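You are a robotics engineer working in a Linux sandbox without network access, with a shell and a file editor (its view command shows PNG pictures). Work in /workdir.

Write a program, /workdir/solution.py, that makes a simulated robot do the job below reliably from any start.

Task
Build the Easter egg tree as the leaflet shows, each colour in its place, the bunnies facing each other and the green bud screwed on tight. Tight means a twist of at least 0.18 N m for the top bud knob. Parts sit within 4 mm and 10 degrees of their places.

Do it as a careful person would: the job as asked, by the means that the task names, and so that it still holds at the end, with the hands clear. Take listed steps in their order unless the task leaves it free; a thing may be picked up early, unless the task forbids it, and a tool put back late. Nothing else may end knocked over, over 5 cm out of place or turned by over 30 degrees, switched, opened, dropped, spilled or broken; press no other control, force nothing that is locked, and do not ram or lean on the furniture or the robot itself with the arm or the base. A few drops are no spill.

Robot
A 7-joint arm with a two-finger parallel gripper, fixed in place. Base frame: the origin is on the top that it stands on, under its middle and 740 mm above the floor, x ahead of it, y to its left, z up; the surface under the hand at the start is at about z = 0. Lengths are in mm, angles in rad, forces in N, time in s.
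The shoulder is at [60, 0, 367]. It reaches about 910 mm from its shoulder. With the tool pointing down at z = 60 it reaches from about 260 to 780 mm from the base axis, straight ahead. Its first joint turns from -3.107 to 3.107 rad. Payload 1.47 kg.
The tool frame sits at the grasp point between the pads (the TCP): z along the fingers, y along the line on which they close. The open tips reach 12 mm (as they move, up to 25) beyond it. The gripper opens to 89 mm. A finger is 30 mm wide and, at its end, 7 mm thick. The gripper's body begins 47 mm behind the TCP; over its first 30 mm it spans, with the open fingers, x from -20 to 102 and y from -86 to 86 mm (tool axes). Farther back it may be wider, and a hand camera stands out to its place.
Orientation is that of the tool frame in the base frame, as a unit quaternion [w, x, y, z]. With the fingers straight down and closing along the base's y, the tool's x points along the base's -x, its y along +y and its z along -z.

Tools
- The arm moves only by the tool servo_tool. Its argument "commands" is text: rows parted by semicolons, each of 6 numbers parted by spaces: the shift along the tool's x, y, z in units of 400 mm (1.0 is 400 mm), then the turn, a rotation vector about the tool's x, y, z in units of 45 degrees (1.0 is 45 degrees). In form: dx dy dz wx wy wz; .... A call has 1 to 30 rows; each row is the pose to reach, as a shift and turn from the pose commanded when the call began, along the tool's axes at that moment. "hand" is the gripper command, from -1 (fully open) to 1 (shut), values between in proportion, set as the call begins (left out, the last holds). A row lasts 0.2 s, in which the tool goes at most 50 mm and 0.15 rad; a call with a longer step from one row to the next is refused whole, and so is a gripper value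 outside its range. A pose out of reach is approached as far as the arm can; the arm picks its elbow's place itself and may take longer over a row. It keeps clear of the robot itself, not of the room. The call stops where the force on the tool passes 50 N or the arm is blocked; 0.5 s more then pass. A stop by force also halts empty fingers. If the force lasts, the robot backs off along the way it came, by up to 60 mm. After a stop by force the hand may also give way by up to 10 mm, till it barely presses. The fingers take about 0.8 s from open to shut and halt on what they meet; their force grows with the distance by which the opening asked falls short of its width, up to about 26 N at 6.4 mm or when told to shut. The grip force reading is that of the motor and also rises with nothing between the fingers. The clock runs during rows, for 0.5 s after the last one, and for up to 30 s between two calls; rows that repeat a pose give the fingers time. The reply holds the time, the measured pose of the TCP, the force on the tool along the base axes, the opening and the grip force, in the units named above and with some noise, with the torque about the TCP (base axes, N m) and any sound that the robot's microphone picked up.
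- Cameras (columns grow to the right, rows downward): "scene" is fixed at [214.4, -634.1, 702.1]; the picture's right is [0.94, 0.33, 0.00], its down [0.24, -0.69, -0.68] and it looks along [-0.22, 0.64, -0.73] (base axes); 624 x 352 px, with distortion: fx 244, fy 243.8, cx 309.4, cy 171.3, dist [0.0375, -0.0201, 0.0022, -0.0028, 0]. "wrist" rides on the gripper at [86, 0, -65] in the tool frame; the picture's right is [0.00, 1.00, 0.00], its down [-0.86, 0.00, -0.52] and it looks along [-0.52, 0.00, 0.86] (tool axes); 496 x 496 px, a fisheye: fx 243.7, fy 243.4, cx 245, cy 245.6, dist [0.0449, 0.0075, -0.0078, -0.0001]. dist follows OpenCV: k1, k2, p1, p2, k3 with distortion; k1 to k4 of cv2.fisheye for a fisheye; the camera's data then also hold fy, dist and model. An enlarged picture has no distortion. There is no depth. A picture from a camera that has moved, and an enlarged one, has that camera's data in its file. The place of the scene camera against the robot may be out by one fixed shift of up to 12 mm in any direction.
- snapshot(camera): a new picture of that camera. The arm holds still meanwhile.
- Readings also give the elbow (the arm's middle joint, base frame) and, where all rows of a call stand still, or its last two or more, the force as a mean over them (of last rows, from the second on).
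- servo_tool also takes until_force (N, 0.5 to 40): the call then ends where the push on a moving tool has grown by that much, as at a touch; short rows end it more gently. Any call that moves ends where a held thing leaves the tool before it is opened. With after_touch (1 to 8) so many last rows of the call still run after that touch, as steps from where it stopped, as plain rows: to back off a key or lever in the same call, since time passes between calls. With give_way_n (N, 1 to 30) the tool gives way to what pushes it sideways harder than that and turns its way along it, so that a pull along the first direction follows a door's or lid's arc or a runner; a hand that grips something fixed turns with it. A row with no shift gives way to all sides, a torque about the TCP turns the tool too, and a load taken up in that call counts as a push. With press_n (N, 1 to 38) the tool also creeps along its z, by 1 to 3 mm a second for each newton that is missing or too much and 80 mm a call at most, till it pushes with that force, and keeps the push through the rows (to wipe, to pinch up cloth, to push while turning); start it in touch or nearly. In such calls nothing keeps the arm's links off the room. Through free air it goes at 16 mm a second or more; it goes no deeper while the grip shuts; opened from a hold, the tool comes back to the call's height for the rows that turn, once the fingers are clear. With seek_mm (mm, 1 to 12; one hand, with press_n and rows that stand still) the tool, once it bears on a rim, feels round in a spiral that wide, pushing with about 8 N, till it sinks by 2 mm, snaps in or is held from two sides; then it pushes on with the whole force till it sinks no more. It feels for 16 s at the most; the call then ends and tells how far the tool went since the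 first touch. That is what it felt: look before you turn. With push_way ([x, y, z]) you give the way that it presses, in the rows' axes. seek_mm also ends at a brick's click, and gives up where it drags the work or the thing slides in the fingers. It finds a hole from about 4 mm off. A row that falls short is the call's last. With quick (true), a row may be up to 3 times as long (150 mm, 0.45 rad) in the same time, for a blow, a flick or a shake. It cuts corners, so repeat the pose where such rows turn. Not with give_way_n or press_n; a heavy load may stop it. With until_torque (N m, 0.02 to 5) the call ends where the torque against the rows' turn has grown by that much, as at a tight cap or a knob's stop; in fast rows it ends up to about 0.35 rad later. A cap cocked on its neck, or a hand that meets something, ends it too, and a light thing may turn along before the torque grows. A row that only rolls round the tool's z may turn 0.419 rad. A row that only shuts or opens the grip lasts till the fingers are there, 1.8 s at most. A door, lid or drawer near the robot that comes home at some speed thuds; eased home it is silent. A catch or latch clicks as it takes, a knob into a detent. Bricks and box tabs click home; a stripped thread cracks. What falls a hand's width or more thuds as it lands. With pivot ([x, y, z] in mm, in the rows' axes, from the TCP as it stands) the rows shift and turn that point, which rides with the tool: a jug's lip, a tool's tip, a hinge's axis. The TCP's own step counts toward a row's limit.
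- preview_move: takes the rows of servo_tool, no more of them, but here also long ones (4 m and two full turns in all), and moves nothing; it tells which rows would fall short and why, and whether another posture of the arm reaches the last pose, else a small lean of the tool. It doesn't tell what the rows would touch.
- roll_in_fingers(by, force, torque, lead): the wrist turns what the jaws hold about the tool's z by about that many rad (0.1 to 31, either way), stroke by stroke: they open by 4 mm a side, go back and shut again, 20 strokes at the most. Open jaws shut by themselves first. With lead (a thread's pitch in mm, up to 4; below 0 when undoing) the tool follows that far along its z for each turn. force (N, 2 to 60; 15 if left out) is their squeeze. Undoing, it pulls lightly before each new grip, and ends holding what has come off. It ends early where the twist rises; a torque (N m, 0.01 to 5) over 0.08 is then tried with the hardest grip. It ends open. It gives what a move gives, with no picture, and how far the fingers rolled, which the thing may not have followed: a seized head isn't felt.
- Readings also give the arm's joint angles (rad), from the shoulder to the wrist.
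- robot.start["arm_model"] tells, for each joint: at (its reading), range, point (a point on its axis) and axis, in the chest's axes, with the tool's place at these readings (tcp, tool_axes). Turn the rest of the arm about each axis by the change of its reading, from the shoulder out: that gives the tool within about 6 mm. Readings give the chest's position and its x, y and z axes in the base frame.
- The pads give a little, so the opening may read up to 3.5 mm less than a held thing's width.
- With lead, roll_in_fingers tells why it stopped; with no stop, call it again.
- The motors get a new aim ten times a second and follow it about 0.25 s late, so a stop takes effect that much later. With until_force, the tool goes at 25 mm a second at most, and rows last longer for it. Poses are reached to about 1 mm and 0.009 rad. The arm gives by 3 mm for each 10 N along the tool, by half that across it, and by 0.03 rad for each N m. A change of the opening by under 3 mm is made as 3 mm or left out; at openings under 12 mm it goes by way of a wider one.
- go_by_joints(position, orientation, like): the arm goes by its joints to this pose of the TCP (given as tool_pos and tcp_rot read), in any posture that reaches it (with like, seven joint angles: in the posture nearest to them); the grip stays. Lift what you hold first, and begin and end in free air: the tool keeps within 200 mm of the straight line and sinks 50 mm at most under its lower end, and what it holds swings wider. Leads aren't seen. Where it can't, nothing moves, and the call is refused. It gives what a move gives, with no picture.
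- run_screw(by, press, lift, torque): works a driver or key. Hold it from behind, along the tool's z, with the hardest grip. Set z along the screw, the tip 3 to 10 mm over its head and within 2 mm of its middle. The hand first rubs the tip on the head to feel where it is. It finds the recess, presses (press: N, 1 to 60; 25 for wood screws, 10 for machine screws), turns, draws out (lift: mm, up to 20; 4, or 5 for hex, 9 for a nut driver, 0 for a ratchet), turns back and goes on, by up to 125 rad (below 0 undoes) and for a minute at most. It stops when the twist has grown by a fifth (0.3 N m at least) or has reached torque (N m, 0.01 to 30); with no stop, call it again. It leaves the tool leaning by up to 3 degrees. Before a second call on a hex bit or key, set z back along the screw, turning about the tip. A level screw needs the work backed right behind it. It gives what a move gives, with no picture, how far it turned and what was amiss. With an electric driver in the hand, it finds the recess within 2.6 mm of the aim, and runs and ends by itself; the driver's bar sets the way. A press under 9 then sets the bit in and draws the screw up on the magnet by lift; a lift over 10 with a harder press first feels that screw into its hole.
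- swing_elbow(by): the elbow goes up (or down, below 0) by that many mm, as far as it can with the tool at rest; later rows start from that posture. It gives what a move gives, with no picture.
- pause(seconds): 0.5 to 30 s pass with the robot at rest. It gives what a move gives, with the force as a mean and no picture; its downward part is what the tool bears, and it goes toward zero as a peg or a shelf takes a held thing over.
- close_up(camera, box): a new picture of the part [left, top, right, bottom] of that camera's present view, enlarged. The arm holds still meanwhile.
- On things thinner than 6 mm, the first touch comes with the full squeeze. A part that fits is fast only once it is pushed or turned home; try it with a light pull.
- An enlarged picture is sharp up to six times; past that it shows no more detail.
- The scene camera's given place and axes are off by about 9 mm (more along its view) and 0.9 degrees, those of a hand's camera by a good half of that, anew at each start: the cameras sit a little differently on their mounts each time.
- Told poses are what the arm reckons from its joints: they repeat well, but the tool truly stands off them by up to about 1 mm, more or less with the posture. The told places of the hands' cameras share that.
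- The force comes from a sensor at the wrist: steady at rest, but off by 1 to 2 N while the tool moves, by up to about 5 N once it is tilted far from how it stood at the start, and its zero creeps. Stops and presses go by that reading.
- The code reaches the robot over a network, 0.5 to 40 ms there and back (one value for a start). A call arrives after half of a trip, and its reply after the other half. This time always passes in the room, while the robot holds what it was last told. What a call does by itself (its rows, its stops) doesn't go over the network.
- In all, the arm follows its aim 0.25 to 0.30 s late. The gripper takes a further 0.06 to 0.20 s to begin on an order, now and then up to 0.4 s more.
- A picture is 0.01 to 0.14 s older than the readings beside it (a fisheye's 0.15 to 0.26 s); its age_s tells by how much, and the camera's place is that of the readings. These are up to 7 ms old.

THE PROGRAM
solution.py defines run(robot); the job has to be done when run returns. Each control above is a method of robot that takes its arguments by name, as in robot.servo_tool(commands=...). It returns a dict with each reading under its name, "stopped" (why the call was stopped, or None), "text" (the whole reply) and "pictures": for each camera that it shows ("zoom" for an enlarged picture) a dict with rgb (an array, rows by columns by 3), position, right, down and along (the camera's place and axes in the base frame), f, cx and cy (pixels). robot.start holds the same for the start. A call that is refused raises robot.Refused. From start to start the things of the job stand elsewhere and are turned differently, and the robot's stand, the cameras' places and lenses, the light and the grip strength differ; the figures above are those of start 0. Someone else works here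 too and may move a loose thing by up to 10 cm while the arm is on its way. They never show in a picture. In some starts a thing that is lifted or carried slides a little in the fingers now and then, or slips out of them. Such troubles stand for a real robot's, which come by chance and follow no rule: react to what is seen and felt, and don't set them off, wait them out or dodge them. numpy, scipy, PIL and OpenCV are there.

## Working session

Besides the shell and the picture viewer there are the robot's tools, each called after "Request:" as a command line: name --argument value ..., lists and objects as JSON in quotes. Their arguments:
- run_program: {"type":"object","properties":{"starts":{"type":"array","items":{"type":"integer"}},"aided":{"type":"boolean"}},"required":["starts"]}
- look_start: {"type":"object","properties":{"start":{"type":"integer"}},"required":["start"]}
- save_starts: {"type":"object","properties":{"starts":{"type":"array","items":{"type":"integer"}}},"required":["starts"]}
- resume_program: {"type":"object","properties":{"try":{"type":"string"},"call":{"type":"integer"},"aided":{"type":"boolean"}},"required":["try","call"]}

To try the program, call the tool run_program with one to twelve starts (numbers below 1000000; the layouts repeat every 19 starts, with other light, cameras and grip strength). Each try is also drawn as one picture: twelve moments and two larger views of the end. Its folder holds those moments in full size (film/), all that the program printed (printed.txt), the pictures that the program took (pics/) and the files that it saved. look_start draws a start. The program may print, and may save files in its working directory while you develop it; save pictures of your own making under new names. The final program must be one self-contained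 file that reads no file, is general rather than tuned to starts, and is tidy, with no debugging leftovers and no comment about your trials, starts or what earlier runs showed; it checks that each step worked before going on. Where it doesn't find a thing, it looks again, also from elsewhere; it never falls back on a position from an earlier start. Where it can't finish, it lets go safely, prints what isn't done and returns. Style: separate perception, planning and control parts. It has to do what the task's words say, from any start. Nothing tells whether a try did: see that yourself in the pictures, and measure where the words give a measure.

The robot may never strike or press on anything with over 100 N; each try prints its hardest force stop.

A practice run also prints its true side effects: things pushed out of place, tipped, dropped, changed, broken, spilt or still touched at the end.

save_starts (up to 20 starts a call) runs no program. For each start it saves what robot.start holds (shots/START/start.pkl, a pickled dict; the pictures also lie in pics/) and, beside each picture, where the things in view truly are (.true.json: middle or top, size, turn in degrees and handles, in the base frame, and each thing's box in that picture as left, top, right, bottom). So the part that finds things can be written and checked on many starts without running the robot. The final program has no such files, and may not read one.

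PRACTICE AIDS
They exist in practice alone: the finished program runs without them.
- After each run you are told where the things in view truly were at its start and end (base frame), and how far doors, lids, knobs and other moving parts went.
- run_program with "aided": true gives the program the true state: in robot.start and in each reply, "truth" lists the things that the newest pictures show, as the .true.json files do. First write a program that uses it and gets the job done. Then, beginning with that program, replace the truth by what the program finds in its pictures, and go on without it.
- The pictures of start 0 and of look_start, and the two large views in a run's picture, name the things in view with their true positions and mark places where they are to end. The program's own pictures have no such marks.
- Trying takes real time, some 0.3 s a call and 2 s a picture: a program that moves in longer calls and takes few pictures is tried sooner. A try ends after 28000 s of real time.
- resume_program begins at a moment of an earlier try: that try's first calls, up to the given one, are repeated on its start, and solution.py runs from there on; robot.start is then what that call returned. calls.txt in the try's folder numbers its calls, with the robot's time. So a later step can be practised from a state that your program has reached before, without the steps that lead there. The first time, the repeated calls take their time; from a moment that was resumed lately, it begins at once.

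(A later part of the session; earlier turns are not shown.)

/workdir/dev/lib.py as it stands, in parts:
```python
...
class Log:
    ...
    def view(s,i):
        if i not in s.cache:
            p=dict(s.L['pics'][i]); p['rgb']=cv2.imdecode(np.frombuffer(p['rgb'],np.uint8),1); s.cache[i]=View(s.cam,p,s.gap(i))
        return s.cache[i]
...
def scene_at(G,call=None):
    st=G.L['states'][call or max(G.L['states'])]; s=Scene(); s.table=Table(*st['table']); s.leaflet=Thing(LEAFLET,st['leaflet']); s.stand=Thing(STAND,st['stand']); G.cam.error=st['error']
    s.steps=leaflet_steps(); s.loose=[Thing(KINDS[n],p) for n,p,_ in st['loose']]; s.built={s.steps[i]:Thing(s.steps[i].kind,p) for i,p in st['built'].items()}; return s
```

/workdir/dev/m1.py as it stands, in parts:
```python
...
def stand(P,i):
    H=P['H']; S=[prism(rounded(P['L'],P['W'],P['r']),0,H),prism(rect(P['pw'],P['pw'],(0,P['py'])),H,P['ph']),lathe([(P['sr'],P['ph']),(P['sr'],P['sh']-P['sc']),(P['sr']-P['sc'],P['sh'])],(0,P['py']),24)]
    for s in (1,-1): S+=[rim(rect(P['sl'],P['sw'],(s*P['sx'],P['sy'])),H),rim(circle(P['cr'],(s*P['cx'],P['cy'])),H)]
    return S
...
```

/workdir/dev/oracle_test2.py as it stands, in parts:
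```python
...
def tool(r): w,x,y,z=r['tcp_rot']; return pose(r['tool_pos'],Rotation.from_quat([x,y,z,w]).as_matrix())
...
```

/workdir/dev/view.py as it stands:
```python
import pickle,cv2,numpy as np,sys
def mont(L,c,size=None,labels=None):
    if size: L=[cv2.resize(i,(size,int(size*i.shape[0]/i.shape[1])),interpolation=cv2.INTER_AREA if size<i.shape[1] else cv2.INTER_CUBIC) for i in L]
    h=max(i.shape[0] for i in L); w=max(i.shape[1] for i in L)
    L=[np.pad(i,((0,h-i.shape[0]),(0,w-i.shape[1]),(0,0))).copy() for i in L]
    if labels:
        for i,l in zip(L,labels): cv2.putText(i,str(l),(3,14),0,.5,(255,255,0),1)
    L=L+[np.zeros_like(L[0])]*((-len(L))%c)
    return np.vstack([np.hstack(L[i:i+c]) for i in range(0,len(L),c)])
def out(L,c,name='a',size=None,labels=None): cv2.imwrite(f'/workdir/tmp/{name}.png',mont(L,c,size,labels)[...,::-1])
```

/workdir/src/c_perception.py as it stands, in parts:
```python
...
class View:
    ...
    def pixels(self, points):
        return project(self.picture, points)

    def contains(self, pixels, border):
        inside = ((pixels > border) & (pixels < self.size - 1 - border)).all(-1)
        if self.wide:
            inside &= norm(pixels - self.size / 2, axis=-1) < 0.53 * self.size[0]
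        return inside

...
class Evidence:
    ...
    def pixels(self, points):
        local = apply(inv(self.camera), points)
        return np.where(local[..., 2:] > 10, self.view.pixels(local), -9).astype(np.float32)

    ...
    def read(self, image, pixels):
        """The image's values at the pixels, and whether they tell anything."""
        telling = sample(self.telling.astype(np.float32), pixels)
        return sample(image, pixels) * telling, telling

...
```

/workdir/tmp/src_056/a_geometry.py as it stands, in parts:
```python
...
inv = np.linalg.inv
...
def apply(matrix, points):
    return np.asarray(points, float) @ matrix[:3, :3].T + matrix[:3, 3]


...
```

```bash
cd /workdir && sed -n 290,480p src/c_perception.py
```

```text
                jacobian = jacobian.reshape(len(points), -1)
                curvature = curvature + jacobian.T @ (weights[:, None] * jacobian)
                gradient = gradient + jacobian.T @ (weights * misses)
            state -= np.linalg.solve(curvature, gradient).reshape(-1, 6)
            for guess, change in zip(guesses, state):
                guess.move(change)
            camera.error = first_error @ from_vector(state[-1])


# ---- Finding things by their silhouettes --------------------------------------------------------


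def paint(canvas, pixels, value):
    """Fills the convex hull of the pixels."""
    hull = cv2.convexHull(np.clip(pixels, -3000, 3000).astype(np.float32))
    cv2.fillConvexPoly(canvas, np.round(hull * 16).astype(np.int32), value, cv2.LINE_8, 4)


def ground_grid(centre, cells, cell):
    """Points on a level square that reaches so many cells each way from centre; rows run along y."""
    y, x = np.mgrid[-cells:cells + 1, -cells:cells + 1] * cell
    return np.dstack([x, y, 0 * x]) + centre


PLAN = ground_grid((300, 0, 14), 230, 4)


class Evidence:
    """The colours in a view, less the pixels that lie beyond the table or that known things account for."""

    def __init__(self, view, known=(), table=None):
        self.view = view
        self.camera = view.tool @ view.camera.mount
        pixels = np.dstack(np.meshgrid(*map(np.arange, view.size)))
        self.telling = view.contains(pixels, 1).astype(np.uint8)
        if table:
            edge = rectangle(*(2 * table.half - 24))
            self.telling *= self.silhouette([prism(edge, -0.1, 0)], view.sees(Thing(None, table.frame)))
        for thing in view.hand:
            self.cover(thing, 5)
        for thing in known:
            self.cover(thing)

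    def silhouette(self, solids, frame):
        mask = np.zeros(self.telling.shape, np.uint8)
        for solid in solids:
            ends = apply(frame, solid.outline(inv(frame)[:3, 3]))
            points = np.linspace(ends[:, 0], ends[:, 1], 2 + int(solid.radius / 6)).reshape(-1, 3)
            points[:, 2] = points[:, 2].clip(min=3)
            if (points[:, 2] > 3).any():
                paint(mask, self.view.pixels(points), 1)
        return mask

    def cover(self, thing, grow=2):
        mask = self.silhouette(thing.kind.solids, self.view.sees(thing))
        self.telling[cv2.dilate(mask, np.ones((2 * grow + 1,) * 2, np.uint8)) > 0] = 0

    def share(self, colour):
        """How likely each pixel is to show a thing of that colour; the bore of a brown sleeve looks dark."""
        return self.view.share([colour, *LOOKALIKES.get(colour, [])] + ["dark"] * (colour == "brown"))

    def verdict(self, colour):
        """Per pixel: 1 where the colour shows, -0.8 where the bare table does, -0.4 elsewhere."""
        return 1.4 * self.share(colour) - 0.4 - 0.4 * self.share("wood")

    def pixels(self, points):
        local = apply(inv(self.camera), points)
        return np.where(local[..., 2:] > 10, self.view.pixels(local), -9).astype(np.float32)

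    def plan_pixels(self):
        return self.pixels(PLAN).clip(-9, 2000).astype(np.float16)

    def read(self, image, pixels):
        """The image's values at the pixels, and whether they tell anything."""
        telling = sample(self.telling.astype(np.float32), pixels)
        return sample(image, pixels) * telling, telling

    def sharpness(self, point):
        """Pixels for each mm at a point of the base frame; 0 where the view tells nothing near it."""
        pixels = self.pixels(ground_grid(point, 2, 10))
        telling = sample(self.telling.astype(np.float32), pixels)
        if not telling[1:4, 1:4].any() or pixels.min() == -9:
            return 0.0
        area = abs(np.linalg.det([pixels[2, 3] - pixels[2, 2], pixels[3, 2] - pixels[2, 2]]))
        return np.sqrt(area) / 10 * telling.mean()


def overhead_map(evidence, colour):
    """The share of a colour over the whole workplace, just above the table, as the mean of all views."""
    shares = weights = 0
    for each in evidence:
        share, telling = each.read(each.share(colour), each.plan_pixels.astype(np.float32))
        weight = (each.view.picture["f"] / 250) ** 2
        shares, weights = shares + weight * share, weights + weight * telling
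    return shares / np.maximum(weights, 0.9)


@dataclass(eq=False)
class Match:
    """A pose at which a kind explains so many square mm of colour, a share fill of its silhouette."""

    kind: Kind
    pose: np.ndarray
    area: float
    fill: float


def matches(evidence, kind, site, radius, cell):
    """The best place within radius of site for each attitude and turn of a kind, the best of all first."""
    site = np.asarray(site, float)
    ranked = sorted(((each.sharpness(site + [0, 0, 10]), i) for i, each in enumerate(evidence)), reverse=True)
    chosen = [(evidence[i], sharpness) for sharpness, i in ranked[:6] if sharpness > 0.05]
    if not chosen:
        return []
    colours = [kind.colour, *LOOKALIKES.get(kind.colour, [])]
    solids = [solid for solid in kind.solids if solid.colour in colours]
    play = int(np.ceil(radius / cell))
    half = int((kind.radius + min(np.ptp(np.vstack([s.points for s in solids])[:, 2]), 90) + 8) / cell)
    grid = ground_grid(site, half + play, cell)
    patches = [each.read(each.verdict(kind.colour), each.pixels(grid)) for each, _ in chosen]
    weights = np.array([sharpness for _, sharpness in chosen]) ** 2
    weights /= weights.sum()

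    def attempt(attitude, angle):
        rest = pose(site) @ turn("z", angle) @ kind.resting(attitude)
        clouds = [apply(rest, solid.points) - site for solid in solids]
        score, shadows = 0, []
        for (each, _), (verdict, _), weight in zip(chosen, patches, weights):
            eye, shadow = each.camera[:3, 3] - site, np.zeros((2 * half + 1,) * 2, np.float32)
            for cloud in clouds:
                stretch = eye[2] / np.maximum(eye[2] - cloud[:, 2:], 5)
                paint(shadow, (eye[:2] + (cloud[:, :2] - eye[:2]) * stretch) / cell + half, 1)
            x, y, w, h = cv2.boundingRect(shadow.astype(np.uint8))
            if w:
                window = verdict[y:y + h + 2 * play, x:x + w + 2 * play].astype(np.float32)
                score = score + weight * cv2.matchTemplate(window, shadow[y:y + h, x:x + w], cv2.TM_CCORR)
            shadows.append(shadow)
        row, col = np.unravel_index(np.argmax(score), (2 * play + 1,) * 2)
        seen = sum(weight * (shadow * telling[row:row + 2 * half + 1, col:col + 2 * half + 1]).sum()
                   for shadow, (_, telling), weight in zip(shadows, patches, weights))
        return Match(kind, shift((col - play) * cell, (row - play) * cell) @ rest,
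                     np.max(score) * cell**2, np.max(score) / max(seen, 1))

    step = 7.5 if kind.radius > 60 else 20
    found = []
    for attitude in [UPRIGHT, *kind.lying]:
        period = (kind.period or step) if attitude is UPRIGHT else 360
        tried = {angle: attempt(attitude, angle) for angle in np.arange(0, period, step)}
        best = max(tried, key=lambda angle: tried[angle].area)
        for centre in {best, (best + 180) % 360} & set(tried):
            finer = [attempt(attitude, centre + k * step / 3) for k in (-1, 1) if len(tried) > 1]
            found.append(max([tried[centre], *finer], key=lambda match: match.area))
    return sorted(found, key=lambda match: -match.area)


def blobs(evidence, colour):
    """The centres and radii of the patches of a colour on the table, the largest first."""
    _, labels, stats, _ = cv2.connectedComponentsWithStats((overhead_map(evidence, colour) > 0.4).astype(np.uint8))
    order = [i for i in np.argsort(-stats[:, cv2.CC_STAT_AREA]) if i and stats[i, cv2.CC_STAT_AREA] >= 8]
    return [cv2.minEnclosingCircle(PLAN[labels == i][:, :2].astype(np.float32)) for i in order[:12]]


@dataclass(eq=False)
class Table:
    frame: np.ndarray
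    half: np.ndarray

    def margin(self, points):
        """How far inside the table's edge the points are."""
        return (self.half - abs(apply(inv(self.frame), points)[..., :2])).min(-1)


def find_table(evidence):
    """The rectangle round the wood that is about as bright as the wood before the robot; the floor is darker."""
    grid, sums, weights = ground_grid((300, 0, 0), 200, 6), 0, 0
    for each in evidence:
        pixels = each.pixels(grid)
        share, telling = each.read(each.share("wood"), pixels)
        sums, weights = sums + np.array([share, each.read(each.view.image.mean(2), pixels)[0]]), weights + telling
    share, light = sums / weights.clip(1)
    before = (share > 0.7) & (norm(grid - [350, 0, 0], axis=2) < 230)
    if before.sum() < 200:
        return None
    wood = (share > 0.7) & (light > 0.68 * np.median(light[before]))
    _, labels = cv2.connectedComponents(cv2.morphologyEx(wood.astype(np.uint8), cv2.MORPH_OPEN, np.ones((5, 5), np.uint8)))
    in_reach = (grid[..., 0] > 0) & (norm(grid - FIRST_AXIS, axis=2) < 500)
    points = grid[np.isin(labels, labels[in_reach]) & (labels > 0)]
    angle = cv2.minAreaRect(points[:, :2].astype(np.float32))[2]
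    bounds = {a: np.percentile(apply(turn("z", -a), points)[:, :2], [0.5, 99.5], axis=0)
              for a in angle + np.arange(-4, 4.1, 0.5)}
```

```bash
cd /workdir && cat src/f_job.py
```

```text
# ======================================================================================
# The job
# ======================================================================================

SURVEY_RINGS = ((350, 400, 90, 31), (420, 330, -90, 31), (380, 330, 0, 10), (350, 380, 120, 50))  # radius, height, spin, tilt
STAND_TOUR = ((0, 31, 45), (80, 58, 30), (90, 5, 15), (0, 0, 15), (-90, 5, 15), (-80, 58, 15))  # spin, tilt and gap
BUD_OPENING, SURE_TORQUE = 45.0, 1.2 * TIGHT_TORQUE
PECKS = [*circle(0.9, n=6), *circle(1.8, n=10)]


def require(condition, complaint, trouble=Trouble):
    if not condition:
        raise trouble(complaint)


class Job:
    """Looks, takes each part, seats it and checks it, in the order of the leaflet."""

    SETBACKS_IN_A_ROW, SETBACKS_IN_ALL = 8, 30

    def __init__(self, robot):
        self.arm, self.scene, self.steps = Arm(robot), Scene(), leaflet_steps()
        self.setbacks, self.chance = 0, np.random.default_rng(0)
        self.doubtful, self.failed_picks, self.reserved = [], [], None
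        self.bud_grasp = self.bud_twist = None

    def space(self, without=None):
        return Space(self.scene.things(without), self.scene.table, self.reserved)

    def missing(self):
        return [step for step in self.steps if step not in self.scene.built]

    # ---- Looking round --------------------------------------------------------------------------

    def survey(self, radius, height, spin, tilt):
        """Views of the whole workplace, from a ring high above it."""
        arm, views = self.arm, []
        azimuth, reach, _, *attitude = arm.polar
        if not self.scene.stand:
            arm.try_sweep([np.r_[azimuth, reach, height, attitude], np.r_[azimuth, radius, height, attitude]])
        if not arm.held and arm.squeeze > 3:
            arm.set_gap(arm.gap + 12)
        stops = [(-105, -90)] * (spin > 0) + [(azimuth, spin) for azimuth in np.linspace(-116, 100, 10)]
        for azimuth, spin in stops[::-1 if azimuth > 0 else 1]:
            place = np.array([azimuth, radius, height, spin, tilt, 0])
            if arm.try_travel(self.space(), from_polar(place)) if self.scene.stand else arm.try_sweep([place]):
                if not arm.held and not views:
                    arm.set_gap(WIDEST_GAP)
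                views += [arm.wide_view(), arm.enlarged_view((160, 215), 90), arm.enlarged_view((330, 215), 90)]
        require(views, "there is no place to look from")
        return views

    def tour(self, points):
        """Goes round the stand; at each stop, gives a wide view and one of these points of the stand's frame."""
        arm, frame = self.arm, self.scene.stand.pose
        for spin, tilt, gap in STAND_TOUR:
            if arm.try_travel(self.space(), viewpoint(apply(frame, (0, 0, 70)), 340, spin, tilt)):
                arm.set_gap(gap)
                yield [arm.wide_view(), arm.view_of(apply(frame, points))]

    def calibrate(self):
        arm, stand_views, finger_views = self.arm, [], []
        for views in self.tour(STAND.points):
            stand_views += views
            if arm.polar[4] > 20:
                tips = [(x, side * (arm.gap / 2 + 7), 8) for x in (-15, 15) for side in (-1, 1)]
                finger_views.append(arm.view_of(apply(arm.tool, tips)))
        require(len(stand_views) >= 6 and self.scene.calibrate(stand_views, finger_views), "the camera could not be calibrated")
        arm.camera.calibrated = True

    def look_closer(self, centre, radius):
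        """Views of a patch of the table from nearby, on several sides."""
        for spin, tilt in ((0, 25), (85, 5), (-85, 5)):
            if self.arm.try_travel(self.space(), viewpoint(centre, 220 + radius, spin, tilt)):
                yield self.arm.view_of(np.c_[circle(radius + 15, n=8), np.zeros(8)] + centre)

    def look_round(self):
        """Finds the stand, what is built on it and the parts that are still needed."""
        arm, scene, held = self.arm, self.scene, self.arm.held
        views = self.survey(*SURVEY_RINGS[0])
        if self.setbacks > 1 and scene.stand:
            views += self.survey(*SURVEY_RINGS[1 + self.setbacks % 3])
        wood = wood_colour([view for view in views if not view.wide])
        if wood is not None and not arm.camera.calibrated:
            arm.camera.wood = wood
        require(scene.find_fixtures(views), "the stand or the leaflet is not to be seen")
        if not arm.camera.calibrated:
            self.calibrate()
        self.doubtful = scene.doubts(views)
        kinds = [step.kind for step in self.missing() + self.doubtful]
        if held:
            kinds.remove(held.kind)
        closer = [view for site in scene.find_loose(views, kinds) for view in self.look_closer(*site)]
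        if closer:
            scene.find_loose(views + closer, kinds)
        for step in self.doubtful:
            at_large = [part.kind for part in scene.loose + [held] * bool(held)].count(step.kind)
            if at_large > [other.kind for other in self.missing()].count(step.kind):
                del scene.built[step]

    def close_views(self, kind, frame):
        """Views of a part that is near the hand; of a branch, the middle is enlarged."""
        if kind in BRANCHES:
            return [self.arm.wide_view(), self.arm.view_of(apply(frame, kind.points.clip(-22, 22)))]
        return [self.arm.view_of(apply(frame, kind.points))]

    # ---- Taking and carrying --------------------------------------------------------------------

    def choose(self, options):
        """The cheapest of the transfers that the arm can really reach, or None; after setbacks, others get a turn."""

        def failures(option):
            return sum(alike(option.start @ option.grasp, pick) for pick in self.failed_picks)

        options = [(option.cost + 4 * count + self.chance.uniform(0, 2 * self.setbacks), option)
                   for option in options if (count := failures(option)) < 2]
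        if options:
            self.arm.unwind(self.space())
        for _, option in cheapest(options, 25):
            ends = [(option.way_out, option.start @ option.grasp), (UP, option.goal @ option.grasp)]
            if all(self.arm.can_follow([to_polar(pose(way * 100) @ tool), to_polar(tool)]) for way, tool in ends):
                return option
        return None

    def take(self, transfer):
        """Looks closely at the part, grips it and lifts it."""
        arm, scene, part, hold = self.arm, self.scene, transfer.part, transfer.hold
        name, part.pose = part.kind.name, transfer.start
        arm.set_gap(transfer.opening)
        grasp = part.pose @ transfer.grasp
        self.failed_picks.append(grasp)
        arm.travel(self.space(), pose(transfer.way_out * HOVER) @ grasp, then=[grasp])
        views = [arm.wide_view(), arm.view_of(apply(part.pose, part.kind.points))]
        require(scene.locate(part, views, 6).support() > 0.5, f"the {name} is not where it was")
        require(self.setbacks or not scene.intruded(views[0], part.centre), f"something new lies near the {name}")
        grasp = part.pose @ transfer.grasp
        require(self.space(part).clearance(grasp, arm.gap) > 0.5, f"there is no room round the {name}")
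        with arm.way_back():
            arm.settle_at(pose(transfer.way_out * HOVER * 0.8) @ grasp)
            arm.line_to(grasp, 5, until_force=4)
            views += self.close_views(part.kind, part.pose)
            require(scene.locate(part, views, 1).support(views[-1:]) > 0.5, f"the {name} has moved")
            in_hand = inv(arm.tool) @ part.pose
            arm.set_gap(hold.width - 8)
            require(abs(arm.gap - hold.width + 1.5) < 3.5, f"the {name} is not between the fingers")
        self.failed_picks.pop()
        scene.loose.remove(part)
        arm.held = Thing(part.kind, shift(0, -apply(in_hand, hold.point)[1], 0) @ in_hand, True)
        arm.grip_gap, arm.release_gap = arm.gap, arm.gap + hold.overhang + 10
        arm.line_to(pose(transfer.way_out * HOVER * 0.6) @ arm.tool, 5)
        self.check_grip(play=0.25)

    def check_grip(self, views=None, play=0.02):
        """Finds how the part sits in the hand."""
        arm, held = self.arm, self.arm.held
        views = views or self.close_views(held.kind, arm.tool @ held.pose)
        require(self.scene.track_held(held, views, play) > 0.4, f"the {held.kind.name} has shifted in the hand", Misheld)

    def carry(self, goal, rise):
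        """Brings the held part to a place that is rise above goal."""
        tool = goal @ inv(self.arm.held.pose)
        self.arm.travel(self.space(), shift(0, 0, rise) @ tool, then=[tool])

    def let_go(self, distance):
        """Opens the hand a little and lifts it clear; if one finger lies under the part, it draws back instead."""
        arm = self.arm
        arm.set_gap(arm.release_gap if arm.held else arm.gap)
        arm.held, way = None, -arm.tool[:3, 2] if abs(arm.tool[2, 1]) > 0.3 else UP
        arm.line_to(pose(way * distance) @ arm.tool, 8)

    def put_down(self, goal):
        """Sets the held part down on the table."""
        arm, held = self.arm, self.arm.held
        self.carry(goal, 40)
        with contextlib.suppress(Trouble):
            self.check_grip()
        require(self.setbacks > 2 or not self.scene.intruded(arm.wide_view(), goal[:3, 3]), "the spot is not free")
        with arm.way_back():
            arm.line_to(shift(0, 0, 20) @ goal @ inv(held.pose), 6, until_force=4)
            require(arm.feel(-UP, [2.0] * 7 + [1.0] * 20, 2.5), "the table was not felt")
        self.scene.loose.append(Thing(held.kind, settled(held.kind, goal)))
        self.let_go(50)

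    def free_hand(self):
        """Puts down what is in the hand, if anything, on a roomy spot."""
        arm, held = self.arm, self.arm.held
        if held:
            goals = resting_places(self.space(), held, arm.tool[:3, 3], arm.gap, arm.release_gap)
            require(goals, f"there is no room for the {held.kind.name}")
            self.put_down(goals[max(self.setbacks - 1, 0) % len(goals)])

    # ---- Making way -----------------------------------------------------------------------------

    def set_aside(self, part, places):
        """Moves a part to the first of the places (lists of poses on the table) that it can; returns whether it did."""
        for goals in places:
            transfer = self.choose(transfers(self.space(part), part, goals, 40, TABLE_TILTS))
            if transfer:
                self.take(transfer)
                self.put_down(transfer.goal)
                return True
        return False

    def stand_aside(self, part):
        """Stands a part on a roomy spot; failing that, lays it where it is easy to stand up. Returns whether it did."""
        space = self.space(part)
        spots = space.free_spots(part.kind, part.centre)
        return (self.set_aside(part, (waiting_poses(space, part.kind, spot, lean) for lean in leans(part) for spot in spots))
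                or not part.upright and self.set_aside(part, (lying_poses(space, part, spot) for spot in spots)))

    def clear_out(self, balls, parts):
        """Moves those of the parts that are among these balls away; returns whether it moved any."""
        self.reserved = balls
        try:
            return sum(self.stand_aside(part) for part in in_the_way(parts, balls)) > 0
        finally:
            self.reserved = None

    def clear_way(self, ways, parts):
        """Moves parts away from one of the ways (cost, the tool's pose, its opening); returns whether it moved any."""
        rooms = [(cost, np.r_[arm_balls(tool, gap), moved_balls(shift(0, 0, 40) @ tool, HOUSING_BALLS)])
                 for cost, tool, gap in cheapest(ways, 30)]
        rooms = [(cost + 4 * count, balls) for cost, balls in rooms if (count := len(in_the_way(parts, balls)))]
        return any(self.clear_out(balls, parts) for _, balls in cheapest(rooms, 6))

    def make_way(self, step, parts):
        """Clears the way to a seat, puts one of the parts where it is easier to take, or clears the way to one."""
        scene, seat = self.scene, self.scene.seat(step)
        bare = Space(scene.fixtures(), scene.table)
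        if not seatings(self.space(), step, seat):
            return self.clear_way(seatings(bare, step, seat), scene.loose)
        return (any(self.set_aside(part, relay_places(self.space(part), part, step, seat)) if part.upright
                    else self.stand_aside(part) for part in parts)
                or any(self.clear_way(pickings(bare, part), [other for other in scene.loose if other is not part])
                       for part in parts)
                or self.place_stand(trapped=parts))

    def place_stand(self, trapped=()):
        """Where the stand is awkward to work at, lifts it by its post to a better place nearby; returns whether it did."""
        arm, scene = self.arm, self.scene
        move = stand_move(scene, self.steps, trapped, max(7 - 3 * self.setbacks, 0))
        if not move:
            return False
        goal, grasp = move
        self.clear_out(stand_sweep(scene.stand.pose, goal, FINGER_ROOM), scene.loose)
        require(not in_the_way(scene.loose, stand_sweep(scene.stand.pose, goal)), "something is in the stand's way")
        arm.set_gap(30)
        arm.travel(self.space(), shift(0, 0, HOVER) @ scene.stand.pose @ grasp, then=[scene.stand.pose @ grasp])
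        self.check_stand()
        try:
            arm.line_to(scene.stand.pose @ grasp, 5, until_force=4)
            arm.set_gap(0)
            require(abs(arm.gap - POST_WIDTH) < 3, "the post is not between the fingers")
            arm.line_to(shift(0, 0, 9) @ arm.tool, 2)
            arm.line_to(shift(0, 0, 9) @ goal @ grasp, 4, until_force=8)
            arm.line_to(goal @ grasp, 2)
        finally:
            arm.set_gap(30)
            frame = arm.tool @ inv(grasp)
            scene.move_stand(shift(*frame[:2, 3], scene.stand.pose[2, 3]) @ turn("z", heading(frame[:2, 0])))
            self.let_go(HOVER)
        self.check_stand()
        return True

    def check_stand(self):
        """Finds the stand anew from above its post."""
        post = apply(self.scene.stand.pose, [(*POST, STAND_TOP), (*POST, STUD_TOP)])
        views = [self.arm.wide_view(), self.arm.view_of(post)]
        require(self.scene.track_stand(views, 4) > 0.5, "the stand is not where it should be")

    # ---- Seating --------------------------------------------------------------------------------

    def line_up(self, step, symmetry):
        """Looks closely at the held part and its place, and brings the one just over the other."""
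        arm, scene, held, views = self.arm, self.scene, self.arm.held, []

        def over(height, aside=0):
            return scene.seat(step) @ shift(0, 0, step.depth + height) @ symmetry @ inv(held.pose) @ shift(0, aside, 0)

        # A branch hides the post from the camera, so the post is looked at from both sides.
        for station in ((15, 45), (15, -45)) if held.kind in BRANCHES else ((30, 0), (9, 0)):
            if not station[1] or self.space().clearance(over(*station), arm.gap, arm.load) > 5:
                arm.line_to(over(*station), 8)
                mouth = apply(scene.seat(step), [(x, y, step.depth + z) for x, y in circle(18, n=6) for z in (-25, 0)])
                part = apply(arm.tool @ held.pose, held.kind.points.clip(-22, [22, 22, 80]))
                views += [arm.wide_view(), arm.view_of(np.r_[mouth, part])]
                self.check_grip(views[-2:])
                require(scene.track_stand(views, 2) > 0.4, "the stand is not where it was")
                require(not step.support or scene.track_branch(step.support, views) > 0.4, "the branch is not where it was")
                require(min(self.space().clearance(over(height), arm.gap) for height in np.arange(-step.depth, 10, 10)) > 0,
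                        f"the {held.kind.name} sits too badly in the hand", Misheld)
        arm.line_to(over(9), 8)
        arm.settle_at(over(3))

    def insert(self, step):
        """Lowers the held part home by feel; where it meets a rim, it tries again a little to each side."""
        arm, seat = self.arm, self.scene.seat(step)
        up, aligned, pecks = seat[:3, 2], arm.tool, iter(PECKS)
        # A branch rocks on the post, so an egg is home only once its end is no higher than level.
        home = min(seat[2, 3], (self.scene.stand.pose @ step.seat)[2, 3]) + THREAD_LENGTH * (step.kind is BUD)
        last_rim = seat[2, 3] + step.depth if not step.on_post or step.kind is BUD else POST_TOP

        def level():
            return (arm.tool @ arm.held.pose)[2, 3]

        force = 3
        while force < 12:
            levels = [level()]
            while levels[-1] > home - 3:
                levels.append(levels[-1] - (4 if home + 9 < levels[-1] < last_rim - 6 else 1.2))
            arm.feel(-up, -np.diff(levels), force)
            if force == 7 and level() > home + 3:
                with contextlib.suppress(Trouble):
                    self.check_grip(play=0.5)
            if level() < home + (1.8 if force < 7 else 3):
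                return
            if level() < last_rim - 3.5 or force < 5:
                force += 2
            else:
                peck = next(pecks, None)
                require(peck is not None, f"the {step.kind.name} found no way in", Misheld)
                lifted = pose(up * 2.5) @ arm.tool
                arm.follow([lifted, pose(up * (lifted[2, 3] - aligned[2, 3]) + [*peck, 0]) @ aligned])
        raise Misheld(f"the {step.kind.name} is stuck on its way home")

    def tighten(self, step):
        """Screws down the bud, which is between the fingers, and measures how tight it is."""
        arm, upright = self.arm, self.scene.seat(step) @ self.bud_grasp
        arm.held, miss = None, to_vector(inv(upright) @ arm.tool)
        if norm(miss[:2]) > 1.2 or abs(miss[2]) > 4 or np.degrees(norm(miss[3:5])) > 2:
            arm.set_gap(BUD_OPENING)
            arm.settle_at(upright)
        home = shift(0, 0, -THREAD_LENGTH / 2) @ upright
        for _ in range(5):
            if arm.roll(home, BUD_OPENING, by=20, force=15, torque=TIGHT_TORQUE, lead=THREAD_LEAD):
                break
        twists = []
        while len(twists) < 3 and max(twists, default=0) < 1.6 * TIGHT_TORQUE:
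            arm.roll(home, BUD_OPENING, by=1.5, force=60, torque=2 * TIGHT_TORQUE)
            twists.append(arm.twist())
        require(max(twists) > SURE_TORQUE or self.setbacks > 1, "the bud does not come tight")
        self.bud_twist = max(twists)

    def return_to_bud(self, step):
        """Goes on with a bud that is on the post but is not screwed down yet."""
        arm, scene = self.arm, self.scene
        arm.set_gap(BUD_OPENING)
        tool = scene.seat(step) @ self.bud_grasp
        arm.travel(self.space(), shift(0, 0, HOVER) @ tool, then=[tool])
        self.check_stand()
        with arm.way_back():
            arm.line_to(scene.seat(step) @ self.bud_grasp, 5, until_force=4)
        self.tighten(step)
        self.let_go(HOVER)

    def seat(self, step, transfer):
        """Lines the held part up with its place, lowers it by feel, lets go of it and looks at it."""
        arm, scene = self.arm, self.scene
        symmetry = inv(scene.seat(step)) @ transfer.goal
        self.carry(transfer.goal, step.depth + 30)
        with arm.way_back():
            self.line_up(step, symmetry)
            with arm.way_back():
                self.insert(step)
        scene.built[step] = Thing(step.kind, scene.seat(step))
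        if step.kind is BUD:
            self.bud_grasp, self.bud_twist = shift(0, 0, THREAD_LENGTH) @ symmetry @ transfer.grasp, None
            self.tighten(step)
        self.let_go(step.depth + 30 if step.on_post else 45)
        views = [arm.wide_view(), arm.view_of(apply(scene.seat(step), step.kind.points))]
        if step.support:
            scene.track_branch(step.support, views)
        require(scene.sits(step, views) is not False, f"the {step.kind.name} does not sit at its place")

    # ---- The whole ------------------------------------------------------------------------------

    def build(self, step):
        name = step.kind.name
        for _ in range(5):
            parts, seat = [part for part in self.scene.loose if part.kind is step.kind], self.scene.seat(step)
            require(parts, f"no {name} is to be seen")
            transfer = self.choose([option for part in parts for option in step_transfers(self.space(part), part, step, seat)])
            if transfer:
                self.take(transfer)
                self.seat(step, transfer)
                return
            if not self.make_way(step, parts):
                require(self.failed_picks, f"no {name} can be brought to its place")
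                self.failed_picks.clear()
        raise Trouble(f"there is no way to bring the {name} to its place")

    def inspect(self):
        """Looks at the finished tree from all round."""
        corners = [(x, y, z) for x in (-130, 130) for y in (-70, 110) for z in (0, 200)]
        views = [view for views in self.tour(corners) for view in views]
        require(views and self.scene.track_stand(views, 3) > 0.4, "the tree is not where it was")
        self.doubtful = self.scene.doubts(views)
        require(not self.doubtful, "not seen at their places: " + ", ".join(step.kind.name for step in self.doubtful))

    def work(self):
        self.look_round()
        self.free_hand()
        self.place_stand()
        for part in hemmed_in(self.scene, self.steps):
            self.stand_aside(part)
        for step in self.steps:
            if step not in self.scene.built:
                self.build(step)
                self.setbacks = 0
            if step.kind is BUD and self.bud_twist is None:
                self.return_to_bud(step)
        self.inspect()

    def back_off(self, trouble):
        """Puts down a part that may be about to fall, and gets the hand out from among the things."""
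        with contextlib.suppress(Trouble):
            if isinstance(trouble, Misheld):
                self.free_hand()
        with contextlib.suppress(Trouble):
            if self.scene.stand:
                self.arm.rise(self.space())

    def finish(self):
        """Leaves the hand empty and high above the table, and tells what is not done."""
        with contextlib.suppress(Trouble):
            self.free_hand()
            if self.scene.stand:
                self.arm.unwind(self.space())
        undone = [step.kind.name for step in self.steps if step in self.missing() + self.doubtful]
        if self.bud_twist is None or self.bud_twist <= SURE_TORQUE:
            undone.append("tightening the bud")
        print("Not done: " + ", ".join(undone) if undone else "The tree is built and the bud is tight.")

    def run(self):
        for _ in range(self.SETBACKS_IN_ALL):
            try:
                self.work()
                break
            except Trouble as trouble:
                print(f"Setback: {trouble}.")
                self.setbacks += 1
                self.back_off(trouble)
                if self.setbacks == self.SETBACKS_IN_A_ROW:
                    break
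        self.finish()


def run(robot):
    Job(robot).run()
```

```bash
cd /workdir && cat src/b_kit.py
```

```text
# ======================================================================================
# The kit, the leaflet's plan and the shape of the robot
# ======================================================================================

UPRIGHT = np.eye(4)
SIDEWAYS = turn("x", 90)  # draws a polygon in x and z out along y

STAND_TOP, POST_TOP, STUD_TOP = 22.0, 180.0, 194.0
POST, POST_WIDTH = (0.0, 20.0), 12.0
SLOT_X, RECESS_X, FRONT_ROW_Y = 90.0, 43.0, -34.0
SOCKET_DEPTH = 8.0
BRANCH_THICKNESS, PEG_TOP = 12.0, 23.0
ROCKING = 2.5  # how far a branch tips to either side on the post till the bud clamps it
THREAD_LEAD, THREAD_LENGTH = 1.25, 8.0
PLACE_TOLERANCE, ANGLE_TOLERANCE, TIGHT_TORQUE = 4.0, 10.0, 0.18


@dataclass(eq=False)
class Block:
    """An upright box with rounded corners, in its own frame: what the planner keeps clear of."""

    frame: np.ndarray
    half: np.ndarray
    corner: float = 0.0


def block(length, width, low, high, centre=(0, 0), corner=0.0):
    return Block(shift(*centre, (low + high) / 2), np.array([length, width, high - low]) / 2, corner)


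def column(radius, low, high, centre=(0, 0)):
    return block(2 * radius, 2 * radius, low, high, centre, radius)


@dataclass(eq=False)
class Kind:
    """A kind of thing. Its frame has the origin under its middle, and z up as it stands."""

    name: str
    colour: str
    solids: list
    blocks: list = field(default_factory=list)
    rims: list = field(default_factory=list)
    period: int = 0  # the turn about z after which it is the same again; 0 if it is round
    lying: list = field(default_factory=list)  # the turns that lay it down in its other ways of resting

    def __post_init__(self):
        self.points = np.vstack([solid.points for solid in self.solids])
        self.centre = (self.points.max(0) + self.points.min(0)) / 2
        self.radius = norm(self.points - self.centre, axis=1).max()

    def resting(self, attitude):
        """The pose in which it rests in that attitude on z = 0, with its middle over the origin."""
        x, y, _ = apply(attitude, self.centre)
        return shift(-x, -y, -apply(attitude, self.points)[:, 2].min()) @ attitude


def egg_kind(colour):
    t = np.linspace(np.arccos(1 - 3.65 / 22.63), np.pi - 0.08, 18)
    z = -np.cos(t)
    profile = np.c_[16.1 * np.sin(t) * (1 - 0.14 * z - 0.02 * z * z), (z + 1) * 22.63 - 3.65]
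    return Kind(colour + " egg", colour, [lathe(profile, colour)],
                [column(16.2, 0, 31), column(11, 31, 41.5)], lying=[turn("y", 98)])


def sleeve_kind(name, height):
    wall = lathe([(12.5, 0), (14, 1.5), (14, height - 1.5), (12.5, height)], "brown")
    return Kind(name, "brown", [wall], [column(14, 0, height)], [Bore(9, 1.5, height - 1.5)], lying=[turn("y", 90)])


def branch_kind(name, length, pegs):
    places = [(side * x, 0) for x in pegs for side in (-1, 1)]
    peg = [(3, BRANCH_THICKNESS), (3, PEG_TOP - 1.2), (2, PEG_TOP)]
    solids = [prism(rectangle(length, 28, corner=12), 0, BRANCH_THICKNESS, "white", bevel=0.6)]
    solids += [lathe(peg, "timber", place, 12) for place in places]
    blocks = [block(length, 28, 0, BRANCH_THICKNESS, corner=12)] + [column(3, 0, PEG_TOP, place) for place in places]
    rims = [Rim(rectangle(12.6, 12.6), BRANCH_THICKNESS), Rim(rectangle(12.6, 12.6), 0, -1)]
    return Kind(name, "white", solids, blocks, rims, period=180, lying=[turn("x", 90), turn("x", 137.5)])


def bunny_kind(colour):
    pieces = [(rectangle(30, 14, (0, 7)), 7), (ellipse(-1.7, 25.7, 19.1, 16.4), 7), (ellipse(12.4, 42.5, 12.5, 9.4), 7),
              (ellipse(-20.25, 19.9, 5.4, 5.4), 4.75), (ellipse(3.25, 60.5, 3.8, 13.1, 20), 4.75),
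              (ellipse(11.1, 62.7, 3.3, 12.6, -1), 4.75)]
    solids = [prism(polygon, -half, half, colour, 1.1, SIDEWAYS, 0.25) for polygon, half in pieces]
    blocks = [block(30, 14, 0, 14), block(51, 14, 12, 52), block(20, 10, 52, 76, (4.5, 0))]
    lying = [turn("x", 90), turn("x", -90), turn("y", 76.8), turn("y", -60.3), turn("y", -114.8)]
    return Kind(colour + " bunny", colour, solids, blocks, period=360, lying=lying)


EGGS = {colour: egg_kind(colour) for colour in ("blue", "pink", "yellow", "purple")}
SHORT_SLEEVE, LONG_SLEEVE = sleeve_kind("short sleeve", 22), sleeve_kind("long sleeve", 50)
LONG_BRANCH = branch_kind("long branch", 250, (60, 108))
MEDIUM_BRANCH = branch_kind("medium branch", 176, (70,))
SHORT_BRANCH = branch_kind("short branch", 144, (56,))
BRANCHES = (LONG_BRANCH, MEDIUM_BRANCH, SHORT_BRANCH)
BUNNIES = WHITE_BUNNY, BROWN_BUNNY = bunny_kind("white"), bunny_kind("brown")
TULIP = Kind(
    "tulip", "clay",
    [lathe([(11.9, 0), (12.73, 0.86), (13.66, 21.3)], "clay"), lathe([(16.1, 21.3), (16.1, 26)], "clay"),
     lathe([(2, 26), (2, 43)], None, n=8),
     lathe([(2.5, 43), (8.1, 47), (9.1, 53), (6.6, 61)], "red", n=12, tolerance=1)],
    [column(14, 0, 22), column(16, 22, 27), column(9, 27, 61)], lying=[turn("y", 81.5), turn("y", 103)])
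BUD = Kind(
    "bud", "leaf",
    [lathe([(13, 0), (14, 1), (14, 16)], "leaf"),
     lathe([(14, 16), (15.6, 22), (15.6, 32), (11, 41.4), (1.5, 52.2)], "leaf")],
    [column(15.6, 0, 40), column(10, 40, 52)], [Rim(circle(4), 0.5, -1)], lying=[turn("y", 88)])
STAND = Kind(
    "stand", "green",
    [prism(rectangle(259.6, 119.6, corner=20), 2, STAND_TOP, "green", bevel=0.3),
     prism(rectangle(POST_WIDTH, POST_WIDTH, POST, 0.9), STAND_TOP, POST_TOP, "timber"),
     lathe([(4, POST_TOP), (4, STUD_TOP - 1), (3, STUD_TOP)], "white", POST, 16)],
    [block(260, 120, 0, STAND_TOP, corner=4), block(POST_WIDTH, POST_WIDTH, 0, POST_TOP, POST), column(4, 0, STUD_TOP, POST)],
    [Rim(polygon, STAND_TOP) for side in (-1, 1) for polygon in
     (rectangle(32, 16.1, (side * SLOT_X, FRONT_ROW_Y)), circle(14.05, (side * RECESS_X, FRONT_ROW_Y)))],
    period=360)


LEAFLET_FACE = shift(0, -103, 0) @ turn("x", -26.4)
LEAFLET = Kind(
    "leaflet", "white",
    [prism(rectangle(420, 2), 0, 297, "white", frame=LEAFLET_FACE), prism(rectangle(420, 190, (0, -8)), 0, 2, "white")],
    [Block(LEAFLET_FACE @ shift(0, 50, 148), np.array([215, 55, 154])), block(430, 120, 0, 272, (0, 80))], period=360)

FIRST_AXIS, POLE = np.array([60.0, 0.0, 0.0]), (-110.0, 170.0)
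ROBOT_BASE = Kind(
    "robot base", "dark",
    [prism(rectangle(277, 348, (0.5, 44)), 72, 100), lathe([(114, 0), (114, 72)], None, n=24),
     lathe([(66, 100), (52, 420)], None, FIRST_AXIS[:2], 16), lathe([(45, 100), (30, 420)], None, POLE, 12)],
    [block(275, 346, 72, 100, (0.5, 44)), column(112, 0, 72), column(64, 100, 112, FIRST_AXIS[:2]),
     column(48, 100, 420, FIRST_AXIS[:2]), column(40, 100, 900, POLE)])

CAMERA_MOUNT = pose((86.3, 0, -64.5), np.array([[0, 1, 0], [-0.8559, 0, -0.5172], [-0.5172, 0, 0.8559]]).T)
WIDEST_GAP = 88.8


def fingertip(gap):
    """How far the fingertips reach beyond the tool's origin."""
    return np.sqrt(55**2 - (gap / 2 - 9) ** 2) - 29.7


def fingers_kind(gap):
    """The fingers as the camera sees them; the links and the housing, without colour, only hide things."""
    tip, solids = fingertip(gap), []
    for side in (-1, 1):
        inner, frame = gap / 2, turn("x", -90) if side > 0 else turn("z", 180) @ turn("x", -90)
        solids += [prism(rectangle(29.2, 37.3, (0, 19.6 - tip), 2.6), inner, inner + 2, "dark", frame=frame),
                   prism(rectangle(32.2, 40, (0, 20 - tip), 3.7), inner + 2, inner + 6.95, "dark", frame=frame),
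                   prism(rectangle(34, 26, (0, 33 - tip)), inner + 2, inner + 14, frame=frame),
                   prism(rectangle(44, 50, (0, 60 - tip)), inner - 2, inner + 50, frame=frame)]
    solids.append(prism(rectangle(56, 130, (4, 0)), -70, -44))
    return Kind("fingers", "dark", solids)


@dataclass(eq=False)
class Step:
    """One part of the leaflet: its place in the stand's frame, how far it slides in, and the step that it rests on."""

    kind: Kind
    seat: np.ndarray
    depth: float
    support: "Step" = None

    @property
    def on_post(self):
        return np.allclose(self.seat[:2, 3], POST)


def leaflet_steps():
    steps = [Step(TULIP, shift(side * RECESS_X, FRONT_ROW_Y, STAND_TOP - SOCKET_DEPTH), SOCKET_DEPTH) for side in (-1, 1)]
    steps += [Step(kind, shift(side * SLOT_X, FRONT_ROW_Y, STAND_TOP - SOCKET_DEPTH) @ turn("z", 90 + 90 * side), SOCKET_DEPTH)
              for kind, side in ((WHITE_BUNNY, -1), (BROWN_BUNNY, 1))]
    height = STAND_TOP
    tiers = [(SHORT_SLEEVE, LONG_BRANCH, 0, {"pink": 60, "blue": 108}),
             (LONG_SLEEVE, MEDIUM_BRANCH, 90, {"yellow": 70}), (LONG_SLEEVE, SHORT_BRANCH, 0, {"purple": 56})]
    for sleeve, kind, angle, eggs in tiers:
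        steps.append(Step(sleeve, shift(*POST, height), STUD_TOP - height))
        height += np.ptp(sleeve.points[:, 2])
        branch = Step(kind, shift(*POST, height) @ turn("z", angle), STUD_TOP - height)
        steps.append(branch)
        height += BRANCH_THICKNESS
        if kind is SHORT_BRANCH:
            steps.append(Step(BUD, shift(*POST, height), STUD_TOP - height))
        steps += [Step(EGGS[colour], branch.seat @ shift(side * x, 0, BRANCH_THICKNESS), PEG_TOP - BRANCH_THICKNESS, branch)
                  for colour, x in eggs.items() for side in (-1, 1)]
    return steps
```

```bash
cd /workdir && cat > tmp/t119.py <<'E'
exec(open('/workdir/dev/lib.py').read())
G=Log('061_start119')
idx=[i for i,p in enumerate(G.L['pics']) if 164<p['call']<=235]
print([(i,G.L['pics'][i]['call'],G.view(i).wide) for i in idx])
S=scene_at(G,235)
c=apply(S.stand.pose,(0,-34,30))
ims=[]
for i in idx:
    v=G.view(i)
    px=v.pixels(apply(inv(v.tool@v.camera.mount),c))
    if v.contains(px,30) and not v.wide: ims.append(v.picture['rgb'])
print(len(ims))
out(ims[:8],4,'a',450)
E
python3 tmp/t119.py; ls runs/061_start119; cat runs/061_start119/printed.txt | tail
```

```text
[(67, 173, True), (68, 174, False), (69, 175, False), (70, 178, True), (71, 179, False), (72, 180, False), (73, 183, True), (74, 184, False), (75, 185, False), (76, 188, True), (77, 189, False), (78, 190, False), (79, 194, True), (80, 195, False), (81, 196, False), (82, 199, True), (83, 200, False), (84, 201, False), (85, 205, True), (86, 206, False), (87, 207, False), (88, 210, True), (89, 211, False), (90, 212, False), (91, 222, True), (92, 223, False), (93, 224, False), (94, 228, False), (95, 231, False), (96, 235, False)]
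9
calls.txt
film
film.png
log.pkl
notes.txt
pics
printed.txt
solution.py
Setback: the tulip has slipped out of the hand.
Setback: no tulip is to be seen.
Setback: no tulip is to be seen.
Setback: no tulip is to be seen.
Setback: no tulip is to be seen.
Setback: no tulip is to be seen.
Setback: no tulip is to be seen.
Setback: no tulip is to be seen.
Not done: tulip, white bunny, brown bunny, short sleeve, long branch, pink egg, pink egg, blue egg, blue egg, long sleeve, medium branch, yellow egg, yellow egg, long sleeve, short branch, bud, purple egg, purple egg, tightening the bud
918 calls 409 pics 1347s (robot 390s)
```

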